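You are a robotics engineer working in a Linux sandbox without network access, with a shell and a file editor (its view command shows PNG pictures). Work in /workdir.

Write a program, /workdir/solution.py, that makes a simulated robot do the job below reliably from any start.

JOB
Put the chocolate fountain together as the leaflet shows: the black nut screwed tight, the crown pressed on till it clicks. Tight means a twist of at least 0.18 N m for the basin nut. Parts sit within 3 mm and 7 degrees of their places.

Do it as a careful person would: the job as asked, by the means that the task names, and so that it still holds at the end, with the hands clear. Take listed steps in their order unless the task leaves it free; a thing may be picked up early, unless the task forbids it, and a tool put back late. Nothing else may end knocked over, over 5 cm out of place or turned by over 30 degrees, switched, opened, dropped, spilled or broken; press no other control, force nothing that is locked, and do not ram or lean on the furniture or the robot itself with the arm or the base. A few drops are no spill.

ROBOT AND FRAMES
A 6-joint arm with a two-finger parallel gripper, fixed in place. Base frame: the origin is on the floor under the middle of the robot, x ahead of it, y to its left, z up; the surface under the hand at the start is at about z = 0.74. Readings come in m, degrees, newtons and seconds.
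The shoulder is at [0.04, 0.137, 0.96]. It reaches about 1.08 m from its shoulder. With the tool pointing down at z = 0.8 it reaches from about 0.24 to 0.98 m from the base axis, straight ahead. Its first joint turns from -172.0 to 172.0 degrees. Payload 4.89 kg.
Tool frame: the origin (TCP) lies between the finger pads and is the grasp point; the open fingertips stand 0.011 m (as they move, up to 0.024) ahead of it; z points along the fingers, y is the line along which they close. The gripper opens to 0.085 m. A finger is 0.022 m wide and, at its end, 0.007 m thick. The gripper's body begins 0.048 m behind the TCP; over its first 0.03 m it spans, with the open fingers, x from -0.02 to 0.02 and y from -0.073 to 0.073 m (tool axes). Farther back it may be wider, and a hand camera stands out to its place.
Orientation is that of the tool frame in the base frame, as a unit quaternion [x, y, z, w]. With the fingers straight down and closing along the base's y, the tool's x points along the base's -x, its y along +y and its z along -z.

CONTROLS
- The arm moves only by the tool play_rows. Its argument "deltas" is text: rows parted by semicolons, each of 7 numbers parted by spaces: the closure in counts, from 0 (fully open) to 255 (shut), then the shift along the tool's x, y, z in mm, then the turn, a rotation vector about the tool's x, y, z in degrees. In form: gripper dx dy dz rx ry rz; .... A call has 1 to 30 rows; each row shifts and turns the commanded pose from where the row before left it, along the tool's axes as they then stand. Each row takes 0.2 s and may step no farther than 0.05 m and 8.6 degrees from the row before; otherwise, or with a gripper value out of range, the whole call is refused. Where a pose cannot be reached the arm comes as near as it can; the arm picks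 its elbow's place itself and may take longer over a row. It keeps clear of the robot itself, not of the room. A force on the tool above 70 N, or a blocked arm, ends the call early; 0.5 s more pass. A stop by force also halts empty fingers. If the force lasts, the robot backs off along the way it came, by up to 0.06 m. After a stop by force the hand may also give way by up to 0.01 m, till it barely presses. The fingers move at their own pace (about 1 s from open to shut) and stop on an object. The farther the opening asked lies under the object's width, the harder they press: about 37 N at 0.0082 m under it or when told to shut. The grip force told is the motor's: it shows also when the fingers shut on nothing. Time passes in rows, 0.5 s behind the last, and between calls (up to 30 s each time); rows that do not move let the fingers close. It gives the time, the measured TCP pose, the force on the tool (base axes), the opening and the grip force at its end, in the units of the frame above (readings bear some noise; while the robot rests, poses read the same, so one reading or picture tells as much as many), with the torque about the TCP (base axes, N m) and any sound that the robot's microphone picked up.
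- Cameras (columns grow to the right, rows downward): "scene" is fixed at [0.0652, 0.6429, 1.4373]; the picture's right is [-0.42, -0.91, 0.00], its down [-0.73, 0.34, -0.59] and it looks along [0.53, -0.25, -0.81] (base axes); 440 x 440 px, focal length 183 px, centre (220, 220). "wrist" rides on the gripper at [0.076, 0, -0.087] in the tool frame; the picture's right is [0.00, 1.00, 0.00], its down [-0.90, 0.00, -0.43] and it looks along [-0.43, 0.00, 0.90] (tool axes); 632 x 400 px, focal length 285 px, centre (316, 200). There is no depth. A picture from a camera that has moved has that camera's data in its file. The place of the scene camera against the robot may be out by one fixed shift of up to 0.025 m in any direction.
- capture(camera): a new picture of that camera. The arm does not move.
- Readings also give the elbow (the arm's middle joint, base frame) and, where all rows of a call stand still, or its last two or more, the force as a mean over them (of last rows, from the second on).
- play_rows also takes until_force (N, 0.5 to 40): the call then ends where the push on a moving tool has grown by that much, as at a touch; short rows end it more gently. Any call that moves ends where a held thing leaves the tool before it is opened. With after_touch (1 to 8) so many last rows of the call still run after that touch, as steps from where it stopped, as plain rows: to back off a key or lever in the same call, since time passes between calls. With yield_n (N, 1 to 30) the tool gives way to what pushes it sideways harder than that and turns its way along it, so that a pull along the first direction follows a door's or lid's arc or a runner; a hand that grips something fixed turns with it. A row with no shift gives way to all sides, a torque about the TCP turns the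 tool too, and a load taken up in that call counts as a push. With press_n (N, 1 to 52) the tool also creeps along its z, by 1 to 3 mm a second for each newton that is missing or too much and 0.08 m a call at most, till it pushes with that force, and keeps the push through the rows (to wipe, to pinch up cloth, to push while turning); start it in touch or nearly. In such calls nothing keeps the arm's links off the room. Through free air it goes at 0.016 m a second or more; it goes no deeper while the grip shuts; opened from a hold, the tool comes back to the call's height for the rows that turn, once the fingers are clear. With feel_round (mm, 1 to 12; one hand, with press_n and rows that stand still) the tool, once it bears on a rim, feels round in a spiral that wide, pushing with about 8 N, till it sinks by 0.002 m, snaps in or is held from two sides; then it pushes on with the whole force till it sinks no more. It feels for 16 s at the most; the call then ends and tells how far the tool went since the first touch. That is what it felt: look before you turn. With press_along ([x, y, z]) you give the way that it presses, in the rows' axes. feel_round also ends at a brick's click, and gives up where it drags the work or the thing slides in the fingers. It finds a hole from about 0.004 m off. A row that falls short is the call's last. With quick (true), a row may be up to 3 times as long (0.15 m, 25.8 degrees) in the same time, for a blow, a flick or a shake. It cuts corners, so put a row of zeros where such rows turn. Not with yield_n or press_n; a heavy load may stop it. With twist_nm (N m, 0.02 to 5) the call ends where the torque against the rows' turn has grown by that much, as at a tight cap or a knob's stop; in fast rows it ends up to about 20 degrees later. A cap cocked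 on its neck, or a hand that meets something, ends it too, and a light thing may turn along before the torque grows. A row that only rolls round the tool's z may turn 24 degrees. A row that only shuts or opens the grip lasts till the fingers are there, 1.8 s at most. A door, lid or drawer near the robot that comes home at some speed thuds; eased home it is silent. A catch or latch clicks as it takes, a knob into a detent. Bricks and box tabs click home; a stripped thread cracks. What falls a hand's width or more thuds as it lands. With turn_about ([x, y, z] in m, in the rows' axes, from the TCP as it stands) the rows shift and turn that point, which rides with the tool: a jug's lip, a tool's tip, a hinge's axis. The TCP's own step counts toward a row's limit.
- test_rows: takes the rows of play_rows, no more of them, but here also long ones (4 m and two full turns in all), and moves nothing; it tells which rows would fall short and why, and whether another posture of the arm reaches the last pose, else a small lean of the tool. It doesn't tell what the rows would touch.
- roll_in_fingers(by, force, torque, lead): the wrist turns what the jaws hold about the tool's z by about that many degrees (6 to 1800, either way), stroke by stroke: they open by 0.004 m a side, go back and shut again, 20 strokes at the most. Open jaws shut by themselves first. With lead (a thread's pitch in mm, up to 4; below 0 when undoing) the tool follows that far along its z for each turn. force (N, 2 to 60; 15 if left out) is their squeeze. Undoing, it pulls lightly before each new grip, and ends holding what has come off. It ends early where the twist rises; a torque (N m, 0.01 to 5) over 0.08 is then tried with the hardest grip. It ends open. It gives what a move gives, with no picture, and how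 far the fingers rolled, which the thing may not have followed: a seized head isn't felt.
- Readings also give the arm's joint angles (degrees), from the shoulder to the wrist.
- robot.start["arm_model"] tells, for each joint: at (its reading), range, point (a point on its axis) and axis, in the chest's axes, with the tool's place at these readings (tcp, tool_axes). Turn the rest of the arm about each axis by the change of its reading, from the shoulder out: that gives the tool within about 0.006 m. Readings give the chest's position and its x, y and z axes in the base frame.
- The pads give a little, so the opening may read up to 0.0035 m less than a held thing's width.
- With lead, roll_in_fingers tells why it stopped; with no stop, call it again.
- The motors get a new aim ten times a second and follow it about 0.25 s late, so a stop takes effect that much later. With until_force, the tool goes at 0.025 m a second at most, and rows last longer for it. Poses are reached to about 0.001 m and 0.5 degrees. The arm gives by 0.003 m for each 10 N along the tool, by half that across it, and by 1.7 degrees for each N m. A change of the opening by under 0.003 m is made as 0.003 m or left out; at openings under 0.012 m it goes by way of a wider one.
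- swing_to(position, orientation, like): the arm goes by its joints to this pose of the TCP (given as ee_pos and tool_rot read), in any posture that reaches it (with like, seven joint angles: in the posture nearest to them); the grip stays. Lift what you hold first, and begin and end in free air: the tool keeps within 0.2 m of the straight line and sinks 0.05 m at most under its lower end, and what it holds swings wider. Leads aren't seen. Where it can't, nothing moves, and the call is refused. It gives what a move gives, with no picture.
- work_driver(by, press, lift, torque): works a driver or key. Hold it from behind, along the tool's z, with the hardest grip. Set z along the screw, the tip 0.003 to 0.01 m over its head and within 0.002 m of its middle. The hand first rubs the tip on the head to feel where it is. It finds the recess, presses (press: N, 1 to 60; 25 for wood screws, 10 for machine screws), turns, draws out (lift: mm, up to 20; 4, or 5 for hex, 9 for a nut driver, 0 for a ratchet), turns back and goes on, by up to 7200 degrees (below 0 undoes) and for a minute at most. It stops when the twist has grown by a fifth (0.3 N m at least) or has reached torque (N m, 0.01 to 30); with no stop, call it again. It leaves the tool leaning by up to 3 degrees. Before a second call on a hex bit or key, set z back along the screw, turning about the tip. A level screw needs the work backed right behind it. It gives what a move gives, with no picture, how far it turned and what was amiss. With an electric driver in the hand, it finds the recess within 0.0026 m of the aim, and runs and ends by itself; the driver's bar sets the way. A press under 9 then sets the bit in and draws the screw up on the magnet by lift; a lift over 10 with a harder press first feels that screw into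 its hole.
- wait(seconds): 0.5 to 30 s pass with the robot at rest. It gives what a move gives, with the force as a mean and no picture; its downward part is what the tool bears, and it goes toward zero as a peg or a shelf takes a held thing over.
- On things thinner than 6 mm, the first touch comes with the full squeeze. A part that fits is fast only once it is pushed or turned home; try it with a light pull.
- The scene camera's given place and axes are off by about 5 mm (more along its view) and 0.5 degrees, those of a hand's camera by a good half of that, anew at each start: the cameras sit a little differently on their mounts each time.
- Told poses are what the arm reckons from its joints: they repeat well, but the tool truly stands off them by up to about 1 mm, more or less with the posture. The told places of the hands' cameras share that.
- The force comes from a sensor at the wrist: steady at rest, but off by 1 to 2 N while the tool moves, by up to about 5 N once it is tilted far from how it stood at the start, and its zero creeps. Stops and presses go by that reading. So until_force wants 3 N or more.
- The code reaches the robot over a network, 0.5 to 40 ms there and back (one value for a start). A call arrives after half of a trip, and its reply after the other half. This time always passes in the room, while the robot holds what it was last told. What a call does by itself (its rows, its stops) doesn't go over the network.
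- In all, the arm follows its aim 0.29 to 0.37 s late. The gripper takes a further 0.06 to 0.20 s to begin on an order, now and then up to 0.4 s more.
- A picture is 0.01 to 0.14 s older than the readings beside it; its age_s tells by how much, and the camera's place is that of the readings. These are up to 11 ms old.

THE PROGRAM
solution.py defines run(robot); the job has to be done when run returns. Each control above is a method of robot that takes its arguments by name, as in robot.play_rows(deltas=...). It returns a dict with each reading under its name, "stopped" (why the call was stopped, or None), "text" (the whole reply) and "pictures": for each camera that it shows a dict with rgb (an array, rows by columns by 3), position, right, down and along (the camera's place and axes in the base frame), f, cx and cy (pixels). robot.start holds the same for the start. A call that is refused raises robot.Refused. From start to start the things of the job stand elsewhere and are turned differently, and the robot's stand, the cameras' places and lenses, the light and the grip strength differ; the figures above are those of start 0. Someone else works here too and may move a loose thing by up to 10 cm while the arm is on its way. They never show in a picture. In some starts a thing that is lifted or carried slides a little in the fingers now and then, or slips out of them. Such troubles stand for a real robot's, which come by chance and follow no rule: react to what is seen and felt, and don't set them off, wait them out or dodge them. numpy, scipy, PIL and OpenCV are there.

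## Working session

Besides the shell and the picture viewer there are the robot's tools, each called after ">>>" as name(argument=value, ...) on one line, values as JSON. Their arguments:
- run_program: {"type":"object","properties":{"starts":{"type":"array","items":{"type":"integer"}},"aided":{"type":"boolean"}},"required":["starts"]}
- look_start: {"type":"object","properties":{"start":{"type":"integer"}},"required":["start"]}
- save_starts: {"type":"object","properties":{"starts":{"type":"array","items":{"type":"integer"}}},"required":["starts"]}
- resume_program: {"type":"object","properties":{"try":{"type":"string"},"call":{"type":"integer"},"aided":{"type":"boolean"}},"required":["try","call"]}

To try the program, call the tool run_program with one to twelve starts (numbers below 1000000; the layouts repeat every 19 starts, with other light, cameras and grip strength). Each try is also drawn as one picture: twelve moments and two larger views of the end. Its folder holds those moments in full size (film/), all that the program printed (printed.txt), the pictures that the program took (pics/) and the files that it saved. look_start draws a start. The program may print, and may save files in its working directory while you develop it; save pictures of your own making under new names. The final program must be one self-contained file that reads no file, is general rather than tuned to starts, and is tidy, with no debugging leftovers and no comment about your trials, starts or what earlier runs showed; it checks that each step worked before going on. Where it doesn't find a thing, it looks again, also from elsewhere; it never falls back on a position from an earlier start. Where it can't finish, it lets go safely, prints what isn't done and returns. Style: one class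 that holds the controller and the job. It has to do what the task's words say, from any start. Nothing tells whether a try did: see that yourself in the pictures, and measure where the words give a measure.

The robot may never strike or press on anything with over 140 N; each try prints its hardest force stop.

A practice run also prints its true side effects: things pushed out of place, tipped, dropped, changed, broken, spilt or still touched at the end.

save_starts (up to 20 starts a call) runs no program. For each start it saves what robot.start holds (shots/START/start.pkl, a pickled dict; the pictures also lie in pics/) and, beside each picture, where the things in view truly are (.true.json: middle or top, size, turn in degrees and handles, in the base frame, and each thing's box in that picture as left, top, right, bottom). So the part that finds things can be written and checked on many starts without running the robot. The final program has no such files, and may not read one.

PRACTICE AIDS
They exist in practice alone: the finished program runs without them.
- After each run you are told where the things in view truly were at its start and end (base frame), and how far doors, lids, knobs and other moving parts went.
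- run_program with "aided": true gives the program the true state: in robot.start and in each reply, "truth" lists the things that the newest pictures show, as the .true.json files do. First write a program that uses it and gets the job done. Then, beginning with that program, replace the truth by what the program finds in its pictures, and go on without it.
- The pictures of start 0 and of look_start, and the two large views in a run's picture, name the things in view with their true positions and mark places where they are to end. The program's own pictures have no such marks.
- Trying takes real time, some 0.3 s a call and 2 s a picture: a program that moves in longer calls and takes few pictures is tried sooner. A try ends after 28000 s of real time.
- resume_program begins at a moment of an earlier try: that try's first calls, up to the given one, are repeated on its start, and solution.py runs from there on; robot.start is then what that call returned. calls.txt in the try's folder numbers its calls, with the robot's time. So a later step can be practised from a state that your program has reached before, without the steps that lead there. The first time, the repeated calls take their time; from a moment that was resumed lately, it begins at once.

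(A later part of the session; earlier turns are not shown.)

```bash
cd /workdir; sed -n 335,360p src/a_geometry.py; sed -n 1,200p src/b_vision.py
```

```text
    """The tool's poses in the frame of a part: the usual ones, or shallow ones for a `tight` spot.

    The hand leans about its closing line, and the part may sit off the middle of the pads.
    """
    step = STEPS[name]
    tip = fingertip(step.width)

    def from_above(lean, tips, aside=None):
        axes = turn([0, math.radians(lean), 0]) @ FINGERS_DOWN
        position = -axes @ [np.clip(lean / 45, -1, 1) * 7 * MM if aside is None else aside, 0, tip]
        position[2] = tips - (axes @ [np.sign(lean) * 11 * MM, 0, tip])[2]
        return pose_of(position, axes)

    if name == 'basin':
        leaning = [turn([-side * math.radians(9), 0, 0]) @ FINGERS_DOWN for side in (-1, 1)]
        return [Grasp(pose_of([0, side * 78.5 * MM, step.tips] - tip * axes[:, 2], axes), 0)
                for side, axes in zip((-1, 1), leaning)]
    choices = [(lean, step.tips) for lean in (0, 10, 20, 30, 38, 45, 52, 60, -10, -20, -30, -45, -62)]
    if tight:
        choices = grid(np.arange(-70, 71, 7), size_of(name)[1] - 10 * MM, [-8 * MM, 0, 8 * MM])
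    grasps = [Grasp(from_above(*choice), abs(choice[0]) / (45 if choice[0] > 0 else 30)) for choice in choices]
    if name == 'crown':
        upside_down = pose_of(size_of(name)[1] * UP, FINGERS_DOWN)
        grasps += [Grasp(upside_down @ from_above(lean, 1.5 * MM), (180 - abs(lean)) / 10)
                   for lean in (-70, -62, -52, 52, -40, 40)]
    return grasps


# ---------------------------------------------------------------- edges in pictures

# The edges that show, in mm: rings as (radius, height), upright walls as (radius, bottom, top).
RINGS = {
    'base': [(69.5, 55), (54.1, 74.5), (10.5, 97.3), (7.3, 97.3)],
    'basin': [(84.4, 43.3), (80.3, 43.3), (12.8, 3.4)],
    'nut': [(16.3, 0), (12.6, 0), (15.9, 13.1), (12.6, 13.1)],
    'tower': [(24.5, 0), (24.5, 52), (21.5, 55), (21.5, 88), (18.5, 91), (18.5, 121), (15.5, 124), (15.4, 156.5),
              (12.6, 157.3)],
    'auger': [(6.2, 177.3), (3, 0)],
    'stand': [(13, 66)],
    'large tier': [(64, 0.3), (26.2, 26), (25.2, 42), (22.1, 42), (22.2, 23.5)],
    'medium tier': [(49.9, 0.1), (23.2, 21.1), (22.2, 37.1), (19.1, 37.1), (19.2, 18.4)],
    'small tier': [(37.9, 0.4), (20.1, 17.5), (19.2, 33.4), (16.1, 33.4), (16.1, 15.1)],
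    'crown': [(19.3, 0), (16, 0), (28, 19.2), (27.9, 32.2), (26.1, 32.2), (18.4, 13.3), (9.4, 13.2)],
}
WALLS = {
    'base': [(69.8, 8, 55), (12, 78, 95)],
    'nut': [(16.8, 0, 13)],
    'tower': [(24.5, 0, 52), (21.5, 55, 88), (18.5, 91, 121), (15.5, 124, 157)],
    'auger': [(6.5, 159.5, 177), (4.1, 1, 26), (5.1, 28, 156)],
    'large tier': [(25.2, 27, 42)],
    'medium tier': [(22.2, 22, 37)],
    'small tier': [(19.2, 18.5, 33)],
    'crown': [(19.3, 0, 10), (28, 19, 32)],
}
FLIGHT_RADIUS, FLIGHT_PITCH, FLIGHT_THICKNESS, FLIGHT_SPAN = 11.3, 16.3, 1.5, (34, 149)

# slopes: the brightness gradients; ridges: thin edges by their doubled direction.
View = namedtuple('View', 'camera tool opening focal centre rgb slopes ridges')
Fit = namedtuple('Fit', 'share count bodies')


def told_camera(picture):
    axes = np.column_stack([picture['right'], picture['down'], picture['along']])
    return pose_of(picture['position'], Rotation.from_matrix(axes).as_matrix())


def make_view(picture, tool, opening, mount):
    light = np.log(picture['rgb'].astype(np.float32) + 12)
    dx, dy = (ndimage.gaussian_filter(light, (0.8, 0.8, 0), order=order) for order in ((0, 1, 0), (1, 0, 0)))
    doubled = ((dx + 1j * dy) ** 2).mean(-1)
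    strength, angle = np.sqrt(np.abs(doubled)), np.angle(doubled) / 2
    rows, columns = np.indices(strength.shape, np.float32)
    near, far = ([cv2.remap(strength, columns + d * np.cos(angle), rows + d * np.sin(angle), cv2.INTER_LINEAR)
                  for d in (-reach, reach)] for reach in (1, 3))
    sharp = np.maximum(strength - np.minimum(*far), 0) * (strength >= np.maximum(*near))
    ridges = np.exp(2j * angle) * sharp ** 4 / (sharp ** 4 + (0.008 + 1.5 * np.median(strength)) ** 4)
    return View(tool @ mount, tool, opening, picture['f'],
                np.array([picture['cx'], picture['cy']]) - 0.5, picture['rgb'], np.dstack([dx, dy]),
                np.dstack([ridges.real, ridges.imag]).astype(np.float32))


def project(view, points):
    local = (points - view.camera[:3, 3]) @ view.camera[:3, :3]
    return local[..., :2] / np.maximum(local[..., 2:], 1e-4) * view.focal + view.centre


def project_edges(view, points, tangents):
    """The pixels of points on edges, and the edges' normals in the picture."""
    pixels = project(view, points)
    return pixels, unit(project(view, points + 1e-4 * tangents) - pixels) @ [[0, -1], [1, 0]]


def sample(image, pixels):
    """The image's values at the pixels; zero outside it."""
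    flat = np.clip(pixels, -10, 10000).reshape(-1, 2).astype(np.float32)
    padded = np.pad(flat, ((0, -len(flat) % 512 or 512), (0, 0))).reshape(-1, 512, 2)
    values = cv2.remap(image, padded, None, cv2.INTER_LINEAR).reshape(-1, *image.shape[2:])
    return values[:len(flat)].reshape(pixels.shape[:-1] + image.shape[2:])


def free_pixels(view):
    """One where the fingers aren't in the way."""
    y, z = view.opening / 2 / MM, fingertip(view.opening) / MM
    links = [[(y, z - 3), (y + 7.5, z - 3), (y + 7.5, z - 45), (y, z - 45)],
             [(y + 4, z - 15), (y + 11, z - 15), (y + 12, z - 50), (y + 12, z - 75), (y + 3, z - 75)],
             [(y + 10, z - 51), (y + 27, z - 44), (70, -52), (70, -70), (y + 10, -70)]]
    mask = np.zeros(view.rgb.shape[:2], np.uint8)
    mask[4:-14, 4:-4] = 1
    for outline in links:
        for side in (-1, 1):
            corners = np.array([(x, side * y, z) for y, z in outline for x in (-11, 11)]) * MM
            hull = cv2.convexHull(np.round(project(view, carried(view.tool, corners))).astype(np.int32))
            cv2.fillConvexPoly(mask, hull, 0)
            cv2.polylines(mask, [hull], True, 0, 4)
    return mask


def edges_of(body, view, spacing):
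    """Points on the body's edges as the view has them, `spacing` pixels apart, and the edges' directions."""
    eye = (view.camera[:3, 3] - foot_of(body)) @ body.pose[:3, :3] / MM
    lines, points, tangents = [], [], []

    def count(length, middle):
        return int(length * view.focal / spacing / max(np.linalg.norm(eye - middle), 80)) + 3

    for radius, height in RINGS.get(body.name, ()):
        angles = np.linspace(0, 2 * np.pi, count(2 * np.pi * radius, height * UP) + 5, endpoint=False)
        points.append(radius * level(angles) + height * UP)
        tangents.append(level(angles + np.pi / 2))
    for radius, bottom, top in WALLS.get(body.name, ()):
        if math.hypot(*eye[:2]) > 1.2 * radius:
            for side in (-1, 1):
                out = radius * level(math.atan2(eye[1], eye[0]) + side * math.acos(radius / math.hypot(*eye[:2])))
                lines.append((out + bottom * UP, out + top * UP))
    if body.name == 'flights':
        heights = np.linspace(*FLIGHT_SPAN, count(300, 100 * UP))
        angles = 2 * np.pi * heights / FLIGHT_PITCH
        for side in (-0.5, 0.5):
            points.append(FLIGHT_RADIUS * level(angles) + (heights[:, None] + side * FLIGHT_THICKNESS) * UP)
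            tangents.append(unit(2 * np.pi * FLIGHT_RADIUS * level(angles + np.pi / 2) + FLIGHT_PITCH * UP))
    if body.name == 'stand':
        low = np.array([(-1, -1, 0), (1, -1, 0), (1, 1, 0), (-1, 1, 0)]) * STAND_WIDTH / 2 / MM
        high = low + STAND_HEIGHT / MM * UP
        lines += [*zip(high, np.roll(high, 1, axis=0)), *zip(low, np.roll(low, 1, axis=0)), *zip(low, high)]
    if body.name == 'leaflet':
        across = np.array([BOARD_WIDTH / 2, 0, 0])
        top = BOARD_LENGTH * np.array([0, math.sin(BOARD_LEAN), math.cos(BOARD_LEAN)])
        corners = np.array([-across, across, across + top, top - across]) / MM
        lines += zip(corners, np.roll(corners, 1, axis=0))
    for a, b in lines:
        middle = (a + b) / 2
        run = np.linspace(a, b, count(np.linalg.norm(np.cross(b - a, unit(eye - middle))), middle))[1:-1]
        points.append(run)
        tangents.append(np.broadcast_to(unit(b - a), run.shape))
    return carried(body.pose, np.concatenate(points) * MM), np.concatenate(tangents) @ body.pose[:3, :3].T


def in_sight(points, eye, bodies, margin=-0.6 * MM):
    """Which points no body hides from the eye, by marching along their rays. A lying auger is seen into."""
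    clear = np.ones(len(points), bool)
    rays, lengths = unit(eye - points), np.linalg.norm(eye - points, axis=1)
    for body in bodies:
        body = Body('shaft', body.pose) if body.name == 'auger' and is_lying(body) else body
        live, gone = np.flatnonzero(clear), np.full(clear.sum(), 1.2 * MM)
        while len(live):
            gap = distance_to(body, points[live] + gone[:, None] * rays[live])
            clear[live[gap < margin]] = False
            gone += np.maximum(gap, 1.2 * MM + 0.01 * gone)
            going = (gap >= margin) & (gone < lengths[live])
            live, gone = live[going], gone[going]
    return clear


def visible_edges(view, bodies, others=(), spacing=4):
    """The bodies' edge points that the view shows, with their pixels and the edges' normals in the picture."""
    free, found = free_pixels(view), []
    hiding = [body for body in (*bodies, *others) if body.name in OUTLINES]
    for body in bodies:
        points, tangents = edges_of(body, view, spacing)
        keep = sample(free, project(view, points)) > 0
        keep[keep] = in_sight(points[keep], view.camera[:3, 3], hiding)
        found.append(np.hstack([points, tangents])[keep])
    points, tangents = np.hsplit(np.concatenate(found), 2)
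    return (points, *project_edges(view, points, tangents))


def pixel_rates(view, points, normals):
    """How many pixels each edge moves along its normal for a metre's shift of its point."""
    local = (points - view.camera[:3, 3]) @ view.camera[:3, :3]
    rates = np.column_stack([normals, -(normals * local[:, :2]).sum(1) / local[:, 2]]) * view.focal / local[:, 2:]
    return rates @ view.camera[:3, :3].T


def twist_rates(points, rates, frame):
    return np.hstack([rates @ frame[:3, :3], np.cross(points - frame[:3, 3], rates) @ frame[:3, :3]])


def edge_offsets(view, pixels, normals, reach):
    """How far along its normal the picture's edge lies from each pixel, and a weight for it (zero for none)."""
    steps = np.arange(-reach - 0.5, reach + 0.51, 0.5)
    slopes = sample(view.slopes, pixels[:, None] + steps[:, None] * normals[:, None])
    nx, ny = normals[:, None, :1], normals[:, None, 1:]
    across = np.sqrt(((slopes[..., :3] * nx + slopes[..., 3:] * ny) ** 2).mean(-1))
    along = np.sqrt(((slopes[..., :3] * ny - slopes[..., 3:] * nx) ** 2).mean(-1))
    before, here, after = across[:, :-2], across[:, 1:-1], across[:, 2:]
    trust = (here > before) * (here >= after) * here ** 2 / (here ** 2 + 8 * along[:, 1:-1] ** 2 + 0.02 ** 2)
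    best = np.arange(len(pixels)), np.argmax(trust * np.sqrt(here) * np.exp(-(steps[1:-1] / reach) ** 2), axis=1)
    curve = np.minimum(before[best] - 2 * here[best] + after[best], -1e-9)
    return steps[1:-1][best[1]] + np.clip(0.25 * (before[best] - after[best]) / curve, -0.25, 0.25), trust[best]


def robust_solve(rates, offsets, trust, spread, so_far, scale):
    """The change of some unknowns that lays the edges on the picture's; `spread` is how far they may be off."""
    free = np.asarray(spread) > 0
    rates, stiffness = rates[:, free], (1.5 / np.asarray(spread)[free]) ** 2
    change, weights = np.zeros(len(free)), trust
    for _ in range(6):
        change[free] = np.linalg.solve((rates.T * weights) @ rates + np.diag(stiffness),
                                       (rates.T * weights) @ offsets - stiffness * so_far[free])
        weights = trust / (1 + ((offsets - rates @ change[free]) / scale) ** 2)
    return change


def agreement(view, pixels, normals, blur):
    """About 1 where the picture has an edge with this normal within `blur` pixels, about 0 in clutter."""
    ridges = sample(cv2.GaussianBlur(view.ridges, (0, 0), blur) * (2.5 * blur), pixels)
```

```bash
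cd /workdir; cat src/c_head.py src/c_plan.py
```

```text
# ---------------------------------------------------------------- the job

SPARE_OPENING, RELEASE_OPENING = 0.02, 0.014
HOVER = 0.015
TRAVEL_ROOM = 0.03
SURVEY_HEIGHT = 0.35
SURE, FAINT, HINT = 0.42, 0.25, 0.15  # shares of a thing's edges that the pictures have to bear out
TOUCH = 5


class FountainBuilder:
    """Drives the robot and keeps what it knows of the table: a body for each thing that it has seen."""

    def __init__(self, robot):
        self.robot = robot
        self.arm = read_arm(robot.start)
        self.table = TABLE
        self.things = {}
        self.fixtures = []
        self.vacated = []
        self.held = None
        self.lost = False
        self.nut_down = False
        self.done = []
        self.sounds = []
        self.closure = 0
        self.view = None
        self.note(robot.start)
        self.mount = np.linalg.inv(self.pose) @ told_camera(robot.start['pictures']['wrist'])

    # ------------------------------------------------------------ moving

    def note(self, reply):
        self.reading = reply
        self.pose = pose_of(reply['ee_pos'], Rotation.from_quat(reply['tool_rot']).as_matrix())
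        self.opening = min(reply['finger_gap'], FULL_OPENING)
        self.sounds.append(str(reply.get('heard')))
        if self.held and (self.opening < 2 * MM or 'left the tool' in str(reply.get('stopped'))):
            part, self.held = moved(self.held, self.pose), None
            self.things[part.name], self.lost = part, True
            raise RuntimeError(f'the {part.name} slipped out of the fingers')
        return reply

    def play(self, poses, **options):
        """Runs through the poses, a row for each, and tells why it was stopped, if it was."""
        rows = []
        for before, after in zip([self.pose, *poses], poses):
            step = np.linalg.inv(before) @ after
            numbers = [*step[:3, 3] / MM, *Rotation.from_matrix(step[:3, :3]).as_rotvec(degrees=True)]
            rows.append(f'{self.closure} ' + ' '.join(f'{number:.3f}' for number in numbers))
        for first in range(0, len(rows), 30):
            if self.note(self.robot.play_rows(deltas='; '.join(rows[first:first + 30]), **options))['stopped']:
                break
        return self.reading['stopped']

    def line(self, goal, pace=0.02, **options):
        shift = goal[:3, 3] - self.pose[:3, 3]
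        spin = Rotation.from_matrix(goal[:3, :3] @ self.pose[:3, :3].T).as_rotvec()
        count = int(max(np.linalg.norm(shift) / pace, np.linalg.norm(spin) / 0.1)) + 1
        part = np.r_[np.arange(1, count + 1) / count, 1][:, None]
        return self.play(pose_of(self.pose[:3, 3] + part * shift, turn(part * spin) @ self.pose[:3, :3]), **options)

    def rise(self, by, pace=0.02):
        self.line(shifted(self.pose, by * UP), pace)

    def set_fingers(self, opening):
        self.closure = int(round(255 * (1 - np.clip(opening / FULL_OPENING, 0, 1))))
        self.play([self.pose] * 2)

    def travel(self, goal):
        stopped = self.play([*self.route(goal), goal])
        if stopped:
            raise RuntimeError(f'stopped on the way: {stopped}')

    def route(self, goal):
        """Poses that lead to the goal with room to spare: short, and low where a part is carried."""
        start, end = polar_state(self.arm, self.pose), polar_state(self.arm, goal)
        chance = np.random.default_rng(0)
        ways = [[start, end]]
        for height in self.table + np.arange(0.07, 0.56, 0.04):
            for radius in (1.1, 0.9, 0.8, 0.7, 0.55):
                lifted = [np.r_[min(s[0], radius), s[1], max(s[2], height), s[3:]] for s in (start, end)]
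                ways.append([start, *lifted, end])
        for share, rise in grid((0.4, 0.55, 0.7, 0.85), (0, 0.03, 0.06)):
            via = start + share * (end - start)
            via[2] = start[2] + rise
            ways.append([start, np.r_[start[:2], via[2], start[3:]], via, end])
        for _ in range(300):
            vias = [start + (end - start) * chance.uniform(low, low + 0.4, 6) for low in (-0.1, 0.7)]
            for via, near in zip(vias, (start, end)):
                via[:4] += chance.normal([-0.03, 0, 0.08, 0], [0.08, 0.12, 0.08, 0.3])
                via[4:] = near[4:]
            ways.append([start, *vias, end])

        def cost(a, b):
            drop = (a[2] + b[2]) / 2 - self.table if self.held else 0
            return span(a, b) + 10 * drop * math.hypot(b[0] - a[0], a[0] * (b[1] - a[1]))

        ways.sort(key=lambda way: sum(map(cost, way, way[1:])))
        at_ends = self.room(np.array([self.pose, goal]), self.opening, self.held)
        for wanted in (TRAVEL_ROOM, TRAVEL_ROOM / 3):
            for way in ways:
                states = np.concatenate([np.linspace(a, b, 2 * int(span(a, b) / 0.028 + 1) + 1)[1:]
                                         for a, b in zip(way, way[1:]) if span(a, b) > 1e-6] or [[end, end]])
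                poses = polar_poses(self.arm, states)
                away = [np.linalg.norm(poses[:, :3, 3] - pose[:3, 3], axis=1) for pose in (self.pose, goal)]
                needed = np.minimum.reduce([np.full(len(poses), wanted)]
                                           + [max(room, -0.01) - 3 * MM + 0.15 * d for room, d in zip(at_ends, away)])
                if all((self.room(poses[first::4], self.opening, self.held) > needed[first::4]).all()
                       for first in (0, 2, 1, 3) if first < len(poses)):
                    return poses[1::2]
        raise RuntimeError('no free way for the arm')

    # ------------------------------------------------------------ planning

    def coaxial(self, part):
        """The other things that stand on the same axis as this upright part."""
        return [body for body in self.things.values()
                if body.name != part.name and apart(body, part) < 0.02 and max(tilt_of(body), tilt_of(part)) < 30]

    def stack(self, name):
        """The thing with all that stands on its axis, the lowest first."""
        return sorted([self.things[name], *self.coaxial(self.things[name])], key=lambda body: foot_of(body)[2])

    def room(self, poses, opening, held=None, fingered=(), without=()):
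        """How far hand, arm and held part stay from everything at each pose; -1 where the arm can't go.

        The fingers' ends and the held part may be at the `fingered` things, and close to the table if some are named.
        """
        joints, balls = solve_arm(self.arm, poses)
        possible = np.all((joints > self.arm.limits[:, 0]) & (joints < self.arm.limits[:, 1]), axis=-1)
        result = np.full(possible.shape, -1.0)
        if not possible.any():
            return result
        local, ends = hand_points(round(opening, 3))
        hand = carried(poses[possible], local)
        groups = {'ends': (hand[:, ends], 0), 'hand': (hand[:, ~ends], 0), 'arm': (balls[possible], LINK_RADIUS)}
        if held:
            groups['held'] = (carried(poses[possible] @ held.pose, skin_of(held.name)), 0)
        bodies = [body for body in self.things.values() if body.name not in without]
        bodies += [Body('knob', body.pose) for body in bodies if body.name == 'base']
        least = np.full(len(hand), 0.05)
        for kind, (points, radius) in groups.items():
            at_work = fingered and kind in ('ends', 'held')
            gaps = [distance_to(fixture, points) for fixture in self.fixtures]
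            gaps.append(np.where(points[..., 2] > self.table - MM, 1, -1) if at_work else points[..., 2] - self.table)
            if kind != 'arm':
                gaps.append(np.linalg.norm((points - self.arm.shoulder)[..., :2], axis=-1) - 0.22)
            for gap in gaps:
                least = np.minimum(least, gap.min(-1) - radius)
            middle = points.mean(1)
            extent = np.linalg.norm(points - middle[:, None], axis=-1).max() + radius + 0.05
            for body in bodies:
                near = distance_to(body, middle) < extent
                if near.any() and not (at_work and body.name in fingered):
                    least[near] = np.minimum(least[near], distance_to(body, points[near]).min(-1) - radius)
        result[possible] = least
        return result

    def best_pose(self, part, poses, height, opening, least, held=None):
        """The best of these poses of the hand at a part that goes up or down by `height`: (merit, pose) or None."""
        fingered = [part.name] + [body.name for body in self.coaxial(part)]
        rises = np.linspace(0, height, int(height / 0.03) + 2)[:, None] * UP
        room = self.room(shifted(poses[:, None], rises), opening, held, fingered, without=[part.name]).min(1)
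        joints = np.nan_to_num(solve_arm(self.arm, poses)[0])
        strain = np.abs(joints[:, 5]) / 4 + 0.3 * np.abs(joints[:, 4] - np.pi / 2) + np.maximum(joints[:, 2] - 2.3, 0)
        merit = np.minimum(room / 0.004, 2 + np.minimum(room, 0.025) / 0.012) - strain - 8 * np.abs(poses[:, 2, 1])
        best = np.argmax(np.where(room > least, merit, -np.inf))
        return (merit[best], poses[best]) if room[best] > least else None

    def lift_for(self, part):
        """How far a part has to go up to be free of what it stands in or on."""
        tops = [on_axis(body, size_of(body.name)[1])[2] for body in self.coaxial(part)]
        return max([0.04] + [top + HOVER - foot_of(part)[2] for top in tops])

    def seated(self, name):
        """The part as it is to sit on the fountain."""
        height = NUT_HOME if name == 'nut' and self.nut_down else STEPS[name].seat
        return Body(name, pose_of(foot_of(self.things['base']) + height * UP))

    def plan_fit(self, name, grasp, least=4 * MM):
        step, part = STEPS[name], self.seated(name)
        return self.best_pose(part, part.pose @ spins(48) @ grasp, step.entry + HOVER - step.seat,
                              step.width + RELEASE_OPENING, least)

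    def plan_set_down(self):
        """The hand's pose that leaves the held part just over a free spot, as upright as it can be."""
        name, step = self.held.name, STEPS[self.held.name]
        grasp = np.linalg.inv(self.held.pose)
        radius, height = size_of(name)
        places = [*self.vacated, foot_of(self.things['base'])]
        spots = [np.r_[(a + b)[:2] / 2, self.table + 4 * MM] for i, a in enumerate(self.vacated) for b in places[i:]]
        choices = [[at_rest(name, side * math.radians(tilt) * unit(grasp[:3, 1] * [1, 1, 0]), spot)
                    for spot in spots for side in {-1 if tilt else 1, 1}]
                   for tilt in (step.rests if height > 3 * radius else (0, 20, 35, 48, 57, 65, 90))]
        if name == 'auger':
            choices.insert(0, [Body(name, pose_of(foot_of(self.things['stand']) + AUGER_FOOT * UP))])
        for parts in choices:
            plans = []
            for part in parts:
                if [body.name for body in self.coaxial(part)] in ([], ['stand'] * (name == 'auger')):
                    middle = pose_of(middle_of(part))
                    poses = middle @ spins(24) @ np.linalg.inv(middle) @ part.pose @ grasp
                    plans.append(self.best_pose(part, poses, self.lift_for(part), step.width + SPARE_OPENING, 4 * MM, self.held))
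            if any(plans):
                return max(filter(None, plans), key=lambda plan: plan[0] - 4 * abs(polar_state(self.arm, plan[1])[0] - 0.65))[1]
        raise RuntimeError(f'no place to set the {name} down')

    def plan_pick(self, name):
        """The hand's pose at the part and its opening; if it can be, for a grasp that also serves at the fountain."""
        part = self.things[name]
        for tight, spare, least in ((False, SPARE_OPENING, 1.5 * MM), (True, SPARE_OPENING / 2, -2 * MM)):
            opening, options = STEPS[name].width + spare, []
            for grasp in grasps_for(name, tight):
                pick = self.best_pose(part, part.pose @ spins(48) @ grasp.pose, self.lift_for(part), opening, least)
                if pick:
                    fit = self.plan_fit(name, grasp.pose) or (-20,)
                    merit = pick[0] if tight else min(pick[0], fit[0]) + 0.3 * max(pick[0], fit[0]) - grasp.cost
                    options.append((merit, pick[1]))
            if options:
                return max(options, key=lambda option: option[0])[1], opening
        raise RuntimeError(f'no room to take the {name}')

    def aligned(self, pose, foot):
        """The pose nearest to this one in which the held part stands upright over `foot`."""
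        axes = (pose @ self.held.pose)[:3, :3]
        return pose_of(foot, turn(swing(axes[:, 2], UP)) @ axes) @ np.linalg.inv(self.held.pose)

    def viewpoint(self, pose, bodies):
        """A free pose near this one, turned alike, from which the camera tells well where the bodies stand."""
        steps = np.linspace(-0.12, 0.12, 7)
        shifts = grid(steps, steps, [-0.1, -0.04, 0, 0.04, 0.09])
        poses = shifted(pose, shifts)
        wanted = np.clip(self.room(pose[None], self.opening, self.held)[0] - MM, 0, TRAVEL_ROOM / 2)
        free = self.room(poses, self.opening, self.held) >= wanted
        best = 0, pose
        for candidate, distance in zip(poses[free], np.linalg.norm(shifts[free], axis=1)):
            view = self.view._replace(camera=candidate @ np.linalg.inv(self.view.tool) @ self.view.camera,
                                      tool=candidate, opening=self.opening)
            points, _, normals = visible_edges(view, bodies, self.sights([view], bodies)[0][1], spacing=12)
            depths = np.linalg.norm(points - view.camera[:3, 3], axis=1, keepdims=True)
            rates = pixel_rates(view, points, normals)[:, :2] * np.minimum(depths / 0.12, 1) ** 3
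            merit = np.linalg.eigvalsh(rates.T @ rates)[0] * math.exp(-distance / 0.08)
            if merit > best[0]:
                best = merit, candidate
        return best[1]
```

```bash
cd /workdir; cat src/d_look.py
```

```text
    # ------------------------------------------------------------ looking

    def look(self):
        picture = self.robot.capture(camera='wrist')['pictures']['wrist']
        self.view = make_view(picture, self.pose, self.opening, self.mount)
        return self.view

    def look_down(self, radius, bearing, height=SURVEY_HEIGHT, heading=0, lean=0):
        """Takes a view from this place, or from the nearest one on the same bearing where the arm has room."""
        shifts = grid(np.arange(-15, 16) * 0.02, 0, np.arange(4) * 0.05, 0, 0, 0)
        shifts = shifts[np.argsort(np.linalg.norm(shifts, axis=1))]
        poses = polar_poses(self.arm, shifts + [radius, bearing, self.table + height, heading, 0, lean])
        free = self.room(poses, self.opening, self.held) > TRAVEL_ROOM / 2
        if free.any():
            self.travel(poses[np.argmax(free)])
        return self.look()

    def polar_place(self, body):
        offset = middle_of(body) - self.arm.shoulder
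        return math.hypot(*offset[:2]), math.atan2(offset[1], offset[0])

    def sights(self, views, bodies):
        """The views, each with all that could hide these bodies in it."""
        names = [body.name for body in bodies]
        others = [body for body in self.things.values() if body.name not in names]
        held = [self.held] if self.held and self.held.name not in names else []
        return [(view, others + [moved(body, view.tool) for body in held]) for view in views]

    def guesses(self, name, lying=False):
        """The ways in which a thing may stand, or else lie, each as a stack."""
        if name not in STEPS or name in self.done:
            return [] if lying else [self.stack(name)]
        guesses = [[at_rest(name, [0, math.radians(tilt), 0], self.table * UP)] for tilt in STEPS[name].rests]
        if name == 'auger':
            stand = self.things['stand']
            guesses.append([stand, Body(name, pose_of(foot_of(stand) + AUGER_FOOT * UP))])
        return [stack for stack in guesses if is_lying(stack[0]) == lying]

    def locate(self, guesses, views, middle, reach, count=8, least=SURE):
        """Looks for each of the stacks in the views, and takes note of the one that fits best, if any does."""
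        fits = []
        for stack in guesses:
            sights, lying = self.sights(views, stack), is_lying(stack[0])
            if lying:
                sights = [(unexplained(view, others + self.fixtures, self.table), others) for view, others in sights]
            fits += [slide_to_fit(sights, found, 2 * MM * lying)
                     for found in candidates(stack, sights, middle, reach, count) if self.has_place(found)]
        best = max((fit for fit in fits if fit.count > 40), default=Fit(0, 0, []), key=lambda fit: fit.share)
        if best.share > least:
            self.things.update((body.name, body) for body in best.bodies)
        return best.share > least

    def has_place(self, stack):
        """Whether nothing else is known to be where the stack is."""
        names, radius = [body.name for body in stack], size_of(stack[0].name)[0]
        return (all(apart(stack[0], other) > 0.7 * (radius + size_of(other.name)[0])
                    for other in self.things.values() if other.name not in names)
                and all(distance_to(fixture, middle_of(stack[0])) > 0 for fixture in self.fixtures))

    def calibrated(self, views):
        """Corrects the camera's mount by the things that the views show, and gives the views as they then are."""
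        change, bodies = calibrate(views, list(self.things.values()))
        self.things = {body.name: body for body in bodies}
        self.mount, self.table = self.mount @ change, foot_of(self.things['base'])[2]
        return [view._replace(camera=view.camera @ change) for view in views]

    def survey(self):
        """Finds the base, tunes the camera on it, and then finds the parts and what stands behind them."""
        ahead = polar_state(self.arm, self.pose)[1]
        for swept in np.radians([0, 30, -30, 60, -60, 90, -90, 15, -15, 45, -45]):
            view = self.look_down(0.5, ahead + swept)
            if self.locate([[Body('base', pose_of(self.table * UP))]], [view], self.pose[:3, 3], 0.5):
                break
        else:
            raise RuntimeError('the base is nowhere to be seen')
        radius, bearing = self.polar_place(self.things['base'])
        fan = [(0.48, 38), (0.48, 12), (0.48, -15), (0.76, -15), (0.76, 12), (0.76, 38)]
        views = [self.look_down(out, bearing + math.radians(aside)) for out, aside in fan]
        self.locate([[self.things['base']]], views, foot_of(self.things['base']), 0.15)
        radius, bearing = self.polar_place(self.things['base'])
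        views += [self.look_down(radius, bearing, 0.22, heading) for heading in np.radians([-100, 0, 100])]
        views.append(self.look_down(radius - 0.2, bearing, 0.22, lean=math.radians(35)))
        views = self.calibrated(views)
        further = [(0.86, 0), (0.86, -22), (0.86, 25), (0.62, -35), (0.38, -10), (0.38, 25), (0.62, 55), (0.62, 25)]
        while not self.find_parts(views):
            if not further:
                raise RuntimeError('not all the parts are to be seen')
            out, aside = further.pop(0)
            views.append(self.look_down(out, bearing + math.radians(aside), SURVEY_HEIGHT - 0.03))
        views = self.calibrated(views)
        self.things['auger'] = Body('auger', pose_of(foot_of(self.things['stand']) + AUGER_FOOT * UP))
        self.fixtures = find_leaflets(self.sights(views, []), self.table)
        if self.fixtures:
            nearest = min(self.fixtures, key=lambda leaflet: distance_to(leaflet, foot_of(self.things['base'])))
            wall = Body('wall', nearest.pose @ pose_of([0, 0.19, 0]))
            if all(distance_to(wall, foot_of(body)) > 0.05 for body in self.things.values()):
                self.fixtures.append(wall)

    def find_parts(self, views):
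        names = ('basin', 'large tier', 'tower', 'medium tier', 'stand', 'crown', 'small tier', 'nut')
        for name in names:
            for chosen in (views, views[-1:]):
                if name not in self.things:
                    self.locate([[Body(name, pose_of(self.table * UP))]], chosen, foot_of(self.things['base']), 0.6, 20)
        return all(name in self.things for name in names)

    def follow(self, name):
        """Brings a thing's place up to date by the newest view, and tells whether that shows it."""
        stack = self.stack(name)
        if abs(bottom_of(stack[0]) - self.table) < 4 * MM:
            stack = [moved(body, pose_of((self.table - bottom_of(stack[0])) * UP)) for body in stack]
        sights = self.sights([self.view], stack)
        fit = max((slide_to_fit(sights, stack, reach) for reach in (0, 4 * MM)), key=lambda fit: fit.share)
        if fit.share < (HINT if is_lying(stack[0]) else SURE):
            return self.locate(self.guesses(name), [self.view], middle_of(stack[0]), 0.14) or fit.share > FAINT
        self.things.update((body.name, body) for body in fit.bodies)
        return True

    def watch_others(self, name):
        """Follows up any other thing that the newest view should show and doesn't."""
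        for other in sorted({self.stack(other)[-1].name for other in self.things} - {self.stack(name)[-1].name}):
            stack = self.stack(other)
            share, count = support(self.sights([self.view], stack), stack)
            steep = unit(self.view.camera[:3, 3] - foot_of(stack[0]))[2] > 0.6
            if steep and count > 50 and share < 0.12:
                self.follow(other)

    def search(self, name):
        """Looks for a thing from above, first round its last place, then all over; tells whether it was found.

        What seems to be the thing on its side is looked at from close by before it is believed.
        """
        radius, bearing = self.polar_place(self.things[name])
        ahead = self.polar_place(self.things['base'])[1]
        places = [(radius - 0.08, bearing), (radius - 0.18, bearing + 0.15), (radius, bearing - 0.15)]
        places += [(out, ahead + aside) for out in (0.76, 0.48) for aside in (-0.3, 0.15, 0.6)]
        views = []
        for out, aside in places:
            views.append(self.look_down(out, aside, SURVEY_HEIGHT + 0.1 * bool(self.held)))
            self.watch_others(name)
            if self.locate(self.guesses(name), views[-1:], self.pose[:3, 3], 0.35):
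                return True
            fallen = self.guesses(name, lying=True)
            if len(views) > 1 and self.locate(fallen, views[-3:], self.pose[:3, 3], 0.25, least=HINT):
                radius, bearing = self.polar_place(self.things[name])
                close = [self.look_down(radius - 0.02, bearing, 0.14, heading) for heading in (-0.8, 0.8)]
                if self.locate(self.guesses(name) + fallen, close, middle_of(self.things[name]), 0.12, 4, FAINT):
                    return True
        return False

    def whereabouts(self, name):
        """Looks at a thing anew, and tells whether it is 'there', has 'moved', is 'gone' or is 'hidden'."""
        before, stack = self.things[name], self.stack(name)
        self.look()
        if self.held:
            self.measure_grip()
        if support(self.sights([self.view], stack), stack)[1] < 30:
            return 'hidden'
        seen = self.follow(name)
        self.watch_others(name)
        return 'gone' if not seen else 'there' if astray(before, self.things[name]) < 6 * MM else 'moved'

    def confirm(self, name, pose, bodies=None):
        """Goes near the pose to look at a thing, and tells whether it is where it was. If not, finds it again."""
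        before = self.things[name]
        self.travel(self.viewpoint(pose, bodies or self.stack(name)))
        if self.whereabouts(name) in ('gone', 'hidden') and not self.search(name):
            raise RuntimeError(f'the {name} is nowhere to be seen')
        return astray(before, self.things[name]) < 6 * MM

    def measure_grip(self):
        """Finds in the newest view how the part sits in the fingers, and tells how well that fits."""
        part = moved(self.held, self.pose)
        sights = self.sights([self.view], [part])
        pinch, axis = carried(self.pose, (fingertip(self.opening) - 8 * MM) * UP)[0], part.pose[:3, 2]
        across = unit(np.cross(self.pose[:3, 1], axis))
        steps, starts = np.linspace(-1, 1, 13), [[part]]
        if part.name == 'basin':
            spread = [3 * MM, 2 * MM, 3 * MM, 0.1, 0.1, 0.1]
            twists = grid(6 * MM * steps[::2], 0, 6 * MM * steps[::2], 0.25 * steps, 0.25 * steps, 0)
        else:
            pinch = foot_of(part) + axis * (axis @ (pinch - foot_of(part)))
            spread = [3 * MM, 0.5 * MM, 3 * MM, 0.01, 0.05, 0.3]
            twists = grid(12 * MM * steps, 0, 12 * MM * steps, 0, 0.2 * steps, 0)
        if part.name == 'auger':
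            spread = [MM, 0.5 * MM, 3 * MM, 0.01, 0.02, 0.3]
            twists = grid(2 * MM * steps[::6], 0, 6 * MM * steps, 0, 0.04 * steps[::2], 0)
            starts = [[part, Body('flights', pose)] for pose in part.pose @ spins(8)]
        if support(sights, starts[0])[1] < 60:
            return 0
        frame = pose_of(pinch, np.column_stack([across, np.cross(axis, across), axis]))
        best = -1, part
        for scale in (0, 1, 2.5):
            for start in starts if scale <= 1 or best[0] < 0.5 else ():
                fit = refine(sights, best_twist(sights, start, scale * twists, 1 + scale, frame) if scale else start, spread, frame)
                best = max(best, (support(sights, fit)[0] - 0.05 * scale, fit[0]), key=lambda pair: pair[0])
        if best[0] > SURE - 0.05:
            self.held = moved(best[1], np.linalg.inv(self.pose))
        return best[0]

    def measure_seat(self, name, pose):
        """Looks from near the pose how a part sits on the fountain, and tells whether it is in its place."""
        self.things[name] = self.seated(name)
        relative = shifted(pose, -foot_of(self.things['base']))
        for _ in range(3):
            if self.confirm('base', shifted(relative, foot_of(self.things['base'])), [self.things[name]]):
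                break
        home = self.seated(name)
        sights = self.sights([self.view], [home])
        start = best_twist(sights, [home], grid(0, 0, np.arange(-7, 40) * MM, 0, 0, 0), 1.5)
        part, = refine(sights, start, [0.7 * MM, 0.7 * MM, 3 * MM, 0.03, 0.03, 0])
        share = support(sights, [part])[0]
        at_home = support(sights, refine(sights, [home], [0.7 * MM, 0.7 * MM, 0.7 * MM, 0.01, 0.01, 0]))[0]
        if at_home > max(share - 0.08, 0.3) or share > 0.35 and astray(part, home) < 3.5 * MM:
            return True
        self.things[name], self.lost = part, share < 0.35
        return False
```

```bash
cd /workdir; cat src/e_job.py; cat dev/make.sh
```

```text
    # ------------------------------------------------------------ handling the parts

    def pick(self, name):
        """Takes a part from where it is and lifts it clear."""
        step = STEPS[name]
        for _ in range(6):
            pose, opening = self.plan_pick(name)
            grasp, lift = shifted(pose, -on_axis(self.things[name], step.tips)), self.lift_for(self.things[name])

            def over(height):
                return shifted(grasp, on_axis(self.things[name], step.tips) + height * UP)

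            self.set_fingers(opening)
            if not self.confirm(name, over(lift)):
                continue
            self.travel(over(lift))
            if self.whereabouts(name) in ('moved', 'gone'):
                continue
            if not self.line(over(0.015), 0.005, until_force=TOUCH):
                self.line(over(0), 0.004, until_force=TOUCH)
            if self.whereabouts(name) == 'there' and np.linalg.norm((self.pose - over(0))[:3, 3]) < 6 * MM:
                self.line(over(0), 0.004, until_force=TOUCH)
                self.set_fingers(0)
                if abs(self.opening - step.width) < 4 * MM:
                    part = self.things.pop(name)
                    self.held = moved(part, np.linalg.inv(self.pose))
                    self.vacated.append(middle_of(part))
                    self.rise(lift, 0.01)
                    if is_lying(part):
                        self.look()
                        self.measure_grip()
                    return
                self.lost = self.opening < 2 * MM or is_lying(self.things[name])
                self.set_fingers(opening)
            self.rise(lift)
            if self.lost:
                break
        raise RuntimeError(f'the {name} could not be taken')

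    def release(self):
        """Opens the fingers and lifts the hand off the part."""
        part, self.held = moved(self.held, self.pose), None
        self.things[part.name] = part
        self.set_fingers(STEPS[part.name].width + RELEASE_OPENING)
        self.rise(self.lift_for(part))

    def set_down(self):
        """Puts the held part down again, to be taken anew."""
        for _ in range(3):
            pose, before = self.plan_set_down(), self.held
            self.travel(shifted(pose, self.lift_for(moved(self.held, pose)) * UP))
            self.look()
            self.measure_grip()
            if astray(before, self.held) < 6 * MM:
                break
        self.line(shifted(pose, -0.015 * UP), 0.004, until_force=TOUCH)
        self.lost = tilt_of(moved(self.held, self.pose)) > 5
        self.release()

    def put_on(self, name):
        """Carries the held part to the fountain and lowers it into its place; tells whether it is there."""
        step, misses = STEPS[name], 0
        for _ in range(6):
            fit = self.plan_fit(name, np.linalg.inv(self.held.pose), least=MM)
            if not fit or misses == 3:
                return False
            hover = shifted(fit[1], (step.entry + HOVER - step.seat) * UP)
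            if not self.confirm('base', hover):
                continue
            self.travel(self.aligned(hover, foot_of(self.things['base']) + (step.entry + HOVER) * UP))
            if self.whereabouts('base') in ('moved', 'gone'):
                continue
            if self.lower(name):
                return True
            self.rise(max(hover[2, 3] - self.pose[2, 3], 0.01), 0.01)
            misses += 1
        return False

    def lower(self, name):
        """Lowers the held part by feel. Where it catches, it is eased and tried again, away from what pushed it."""
        step, aside = STEPS[name], np.zeros(3)

        def down_to(height, pace):
            goal = self.aligned(self.pose, foot_of(self.things['base']) + aside + height * UP)
            return self.line(goal, pace, until_force=TOUCH)

        for _ in range(4):
            free = np.array(self.reading['force'])
            now = foot_of(moved(self.held, self.pose))[2] - foot_of(self.things['base'])[2]
            stages = [height for height in (step.entry + 3 * MM, step.seat + 0.04) if step.seat < height < now - 5 * MM]
            touched = any(down_to(height, 0.005) for height in sorted(stages, reverse=True)) or down_to(step.seat - 5 * MM, 0.003)
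            push = (self.reading['force'] - free) * [1, 1, 0]
            state = self.whereabouts('base')
            part = moved(self.held, self.pose)
            high = foot_of(part)[2] - foot_of(self.things['base'])[2] - step.seat
            if state == 'moved' or apart(part, self.things['base']) > 5 * MM or high < -3.5 * MM or tilt_of(part) > 8:
                return False
            if high < (4 if name == 'crown' else 2.5) * MM:
                return True
            if touched:
                self.rise(4 * MM, 0.004)
                aside = aside + 0.8 * MM * push / max(np.linalg.norm(push), 1)
        return high < step.entry - step.seat - 0.01

    def press_crown(self, since):
        """Presses the held crown down till it clicks, and tells whether it did."""
        for _ in range(3):
            if self.clicked(since):
                break
            self.line(shifted(self.pose, -4 * MM * UP), MM, until_force=12)
        return self.clicked(since)

    def clicked(self, since):
        return any('snap' in sound or 'click' in sound for sound in self.sounds[since:])

    def tighten(self):
        """Screws the nut down from above, then tries its twist; tells whether it is tight and in its place."""
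        opening, grasp = STEPS['nut'].width + RELEASE_OPENING, grasps_for('nut')[0].pose
        self.set_fingers(opening)
        fit = self.plan_fit('nut', grasp, least=MM)
        if not fit:
            raise RuntimeError('no room to turn the nut')
        relative = shifted(fit[1], -foot_of(self.things['base']))
        if not self.confirm('base', shifted(fit[1], 0.04 * UP)):
            return False
        self.travel(shifted(relative, foot_of(self.things['base']) + 0.03 * UP))
        self.line(shifted(relative, foot_of(self.things['base']) + 0.5 * MM * UP), 0.004, until_force=TOUCH)
        tight = self.whereabouts('base') != 'moved' and self.screw_down() and self.twist_holds()
        self.set_fingers(opening)
        self.rise(0.04)
        self.nut_down = self.nut_down or tight
        return self.measure_seat('nut', self.pose) and tight

    def screw_down(self):
        lowest = self.pose[2, 3] - (foot_of(self.things['nut']) - foot_of(self.things['base']))[2] + NUT_HOME - MM
        for _ in range(4):
            lead = NUT_PITCH if self.pose[2, 3] > lowest else 0.01
            if self.note(self.robot.roll_in_fingers(by=720, lead=lead, torque=NUT_TWIST))['stopped']:
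                return True
        return False

    def twist_holds(self):
        """Turns the gripped nut on slowly, and tells whether it bears the twist asked for."""
        self.rise(MM)
        self.set_fingers(0)
        turns = [self.pose @ pose_of(axes=turn(math.radians(angle) * UP)) for angle in range(1, 26)]
        return abs(self.opening - STEPS['nut'].width) < 4 * MM and bool(self.play(turns, twist_nm=0.2))

    # ------------------------------------------------------------ the whole

    def install(self, name):
        """One attempt to bring a part from wherever it is to its place; tells whether it is there."""
        if self.lost:
            self.find_lost(name)
        if not self.held:
            self.pick(name)
        since = len(self.sounds)
        if not self.put_on(name):
            self.set_down()
            return False
        fast = name != 'crown' or self.press_crown(since)
        self.release()
        return self.measure_seat(name, self.pose) and fast

    @staticmethod
    def persist(attempt, times, failure):
        for _ in range(times):
            try:
                if attempt():
                    return
            except RuntimeError as trouble:
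                print(f'Trouble: {trouble}.')
        raise RuntimeError(failure)

    def find_lost(self, name):
        """Looks for a part that has gone astray: on the table, else on the fountain."""
        self.set_fingers(STEPS[name].width + SPARE_OPENING)
        self.rise(0.04)
        self.things[name] = moved(self.things[name], pose_of((self.table - bottom_of(self.things[name])) * UP))
        if not self.search(name):
            fit = next(filter(None, (self.plan_fit(name, grasp.pose) for grasp in grasps_for(name))), None)
            self.lost = not fit
            if fit:
                self.measure_seat(name, shifted(fit[1], self.lift_for(self.seated(name)) * UP))
            if self.lost:
                raise RuntimeError(f'the {name} is nowhere to be seen')
        self.lost = False

    def build(self):
        try:
            self.survey()
            for name in STEPS:
                self.persist(lambda: self.install(name), 14, f'the {name} would not go on')
                if name == 'nut':
                    self.persist(self.tighten, 6, 'the nut would not come tight')
                self.done.append(name)
                print(f'The {name} is in place.')
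        except (RuntimeError, self.robot.Refused) as trouble:
            print(f'Giving up: {trouble}. Not done: {", ".join(name for name in STEPS if name not in self.done)}.')
        self.withdraw()

    def withdraw(self):
        """Lets go of what is held, at rest, and takes the hand up out of the way."""
        try:
            if self.held:
                self.set_down()
            radius, bearing = polar_state(self.arm, self.pose)[:2]
            self.travel(polar_poses(self.arm, np.array([[min(radius, 0.5), bearing, self.table + 0.4, 0, 0, 0]]))[0])
        except (RuntimeError, self.robot.Refused) as trouble:
            print(f'The hand stays where it is: {trouble}.')


def run(robot):
    FountainBuilder(robot).build()
cd /workdir; cat src/*.py > solution.py; [ "$1" = clean ] || cat dev/debug.py >> solution.py; [ "$1" = drops ] && cat dev/drops.py >> solution.py; python3 -m py_compile solution.py && wc -l solution.py
```

```bash
cd /workdir; cat dev/sub.py; cat dev/debug.py; cat dev/odd.py; cat dev/lg.sh; ls runs | tail -50
```

```text
def sub(f,a,b,c=1):
    f='/workdir/'+f; s=open(f).read(); assert s.count(a)>=1,(f,a); open(f,'w').write(s.replace(a,b,c))
def redef(f,name,new):
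    """replace a def (function or method) by new text"""
    import re
    f='/workdir/'+f; L=open(f).read().split('\n')
    i=next(k for k,l in enumerate(L) if re.match(r'\s*def '+name+r'\(',l)); ind=len(L[i])-len(L[i].lstrip())
    j=i+1
    while j<len(L) and (not L[j].strip() or len(L[j])-len(L[j].lstrip())>ind): j+=1
    while not L[j-1].strip(): j-=1
    if not new:
        while j<len(L)-1 and not L[j].strip(): j+=1
    open(f,'w').write('\n'.join(L[:i]+(new.strip('\n').split('\n') if new else [])+L[j:]))


import pickle, time, traceback
LOG=open('log.txt','w'); np.set_printoptions(suppress=True,linewidth=200)
SHORT={'fountain base':'base','fountain basin':'basin','large fountain tier':'large tier','medium fountain tier':'medium tier','small fountain tier':'small tier','basin nut':'nut','fountain tower':'tower','fountain crown':'crown','white auger':'auger','auger stand':'stand'}
def say(*a): print(*a,file=LOG,flush=True)
class Proxy:
    def __init__(s,r): s.r=r; s.n=0; s.start=r.start; s.Refused=r.Refused
    def __getattr__(s,k):
        def f(**kw): s.n+=1; s.last=getattr(s.r,k)(**kw); return s.last
        return f
class Dbg(FountainBuilder):
    T={}; shots=0; depth=0
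    def note(s,r):
        for t in r.get('truth') or []:
            if t['name'] in SHORT: s.T[SHORT[t['name']]]=t
        if r.get('stopped') or r.get('heard'): say('  '*s.depth+'  ! c%d'%s.robot.n,str(r.get('stopped'))[:70],r.get('heard') or '','F',r['force'],'Tz',r['ft_torque'][2],'gap',r['finger_gap'])
        return super().note(r)
    def look(s):
        prior=s.held; v=super().look(); s.shots+=1; r=s.robot.last
        for t in r.get('truth') or []:
            if t['name'] in SHORT: s.T[SHORT[t['name']]]=t
        pickle.dump(dict(pic=r['pictures']['wrist'],T=dict(s.T),pose=s.pose,opening=s.opening,held=s.held and tuple(s.held),things={k:b.pose for k,b in s.things.items()},fixtures=[tuple(b) for b in s.fixtures],mount=s.mount,table=s.table,call=s.robot.n,done=list(s.done),nut_down=s.nut_down,vacated=list(s.vacated)),open(f'p{s.shots:03d}.pkl','wb'))
        return v
    def measure_grip(s):
        old=s.held; r=super().measure_grip(); d=np.linalg.inv(old.pose)@s.held.pose
        s.grip='g%.2f d%.1f a%.1f'%(r,np.linalg.norm((s.held.pose-old.pose)[:3]@[0,0,STEPS[old.name].tips,1])*1e3,np.degrees(np.arccos(min(1,d[2,2])))); return r
    def err(s,b):
        t=s.T.get(b.name)
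        if not t: return ''
        c=foot_of(b)+b.pose[:3,2]*size_of(b.name)[1]/2+(-0.003*level(math.radians(t['yaw']+90)) if b.name=='base' else 0)
        return 'err%s tilt %.0f/%s'%(((c-t['centre'])*1e3).round(1),tilt_of(b),t['tilt'])
def wrap_(name,info):
    def f(s,*a,**k):
        t=time.process_time()
        if info is None: say('  '*s.depth+name,*[x for x in a if isinstance(x,str)],'c%d t%.0f'%(s.robot.n,s.reading['clock']))
        s.depth+=1
        try: r=getattr(FountainBuilder,name)(s,*a,**k)
        except Exception as e: say('  '*s.depth+'EXC',name,repr(e)); raise
        finally: s.depth-=1
        if info: 
            m=info(s,r,*a)
            if m is not None: say('  '*s.depth+name,m,'(%.1fs)'%(time.process_time()-t) if time.process_time()-t>3 else '')
        elif r is not None: say('  '*s.depth+' ->',r)
        return r
    setattr(Dbg,name,f)
def sup(s,bs): return '%.2f/%d'%support(s.sights([s.view],bs),bs)
def hand(s):
    if not s.held: return ''
    p=moved(s.held,s.pose); return '| %s rel%s %s'%(s.grip,((foot_of(p)-foot_of(s.seated(p.name)))*1e3).round(1),s.err(p))
for n in 'install pick put_on lower set_down tighten screw_down twist_holds press_crown find_lost search withdraw'.split(): wrap_(n,None)
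wrap_('survey',lambda s,r:'p%d mount %s table %.4f fixtures %d '%(s.shots,(s.mount[:3,3]*1e3).round(1),s.table,len(s.fixtures))+' '.join(k[:3]+s.err(b)[3:].split(' tilt')[0] for k,b in s.things.items()))
wrap_('whereabouts',lambda s,r,n:'p%d %s %s %s %s %s'%(s.shots,n,r,sup(s,s.stack(n)),s.err(s.things[n]).split(' tilt')[0],hand(s)))
wrap_('measure_seat',lambda s,r,n,p:'%s %s %s lost %s %s'%(n,r,sup(s,[s.things[n]]),s.lost,s.err(s.things[n])))
wrap_('plan_pick',lambda s,r,n:'lean %.0f spare %.0f'%(np.degrees(np.arctan2(-r[0][:3,0]@s.things[n].pose[:3,2],-r[0][:3,2]@s.things[n].pose[:3,2])),1e3*(r[1]-STEPS[n].width)))
wrap_('locate',lambda s,r,g,*a:'p%d %s %s %s'%(s.shots,g[-1][-1].name,r,s.err(s.things[g[-1][-1].name]) if r else '') if s.fixtures and g and r else None)
wrap_('viewpoint',lambda s,r,p,b:None)
def run(robot):
    b=Dbg(Proxy(robot))
    try: b.build()
    except Exception: traceback.print_exc(file=LOG); LOG.flush(); raise
    say('END c%d t%.0f'%(b.robot.n,b.reading['clock']),b.done)
import sys,re,glob
import numpy as np
for run in sorted(sum([glob.glob(f'/workdir/runs/{a}*') for a in sys.argv[1:]],[])):
    out=[];cur='';lines=open(run+'/log.txt').read().split('\n');touch=0
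    for l in lines:
        s=re.sub('the force on the tool changed by as much as was ask[ed]*','touch',re.sub(r' +',' ',l.strip())).replace('whereabouts','w').replace('stopped in row','row')
        if s.startswith('install'): cur=s[8:].split(' c')[0]
        if s.startswith('lower'): touch=0
        odd=False
        if s.startswith('!'):
            if 'touch' in s: touch+=1; odd=touch>1 and not (cur=='crown') or 'thud' in s
            else: odd=not('twist at the wrist rose' in s or 'torque grew' in s or "snap" in s)
        elif s.startswith('w '):
            g=re.search(r'g([\d.]+) d([\d.]+) a([\d.]+)',s)
            errs=[np.abs(np.array(e.split(),float)).max() for e in re.findall(r'err\[([^\]]*)\]',s)]
            odd=(' there ' not in s and not(cur=='auger' and 'hidden' in s)) or (errs and max(errs)>3.4) or (g and (0<float(g[1])<.45 or float(g[2])>(2.5 if cur!='basin' else 7) or float(g[3])>3.5))
            m=re.search(r' ([\d.]+)/(\d+)',s)
            odd=odd or (float(m[1])<.42 and 'hidden' not in s)
        elif s.startswith('measure_seat'): odd='True' not in s.split('lost')[0] or float(re.search(r' ([\d.]+)/',s)[1])<(.4 if cur!='auger' else .33)
        elif s.startswith(('EXC','locate','search','set_down','find_lost','-> False','Traceback')): odd=True
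        if odd: out.append(f' [{cur[:5]}] '+s[:165])
    print(run.split('/')[-1],lines[-2][:16],lines[-2].count(',')+1); print('\n'.join(out))
sed -e 's/the force on the tool changed by as much as was ask[ed]*/touch/' -e 's/whereabouts/w/' -e 's/stopped in row/row/' -e 's/^\( *\)\1/\1/' -e 's/  */ /2g' /workdir/runs/$1/log.txt | cut -c1-170
011_start37
012_start0
012_start1
012_start13
013_start0
013_start1
013_start13
013_start5
014_start0
014_start5
015_start0
015_start4
016_start0
016_start4
017_start1
017_start2
017_start3
017_start5
017_start6
017_start7
018_start10
018_start11
018_start12
018_start13
018_start14
018_start15
018_start16
018_start17
018_start18
018_start8
018_start9
019_start10
019_start16
019_start17
019_start18
020_start0
020_start12
020_start4
021_start1
021_start11
021_start13
021_start14
021_start2
021_start5
021_start6
021_start8
022_start11
022_start15
022_start2
022_start8
```

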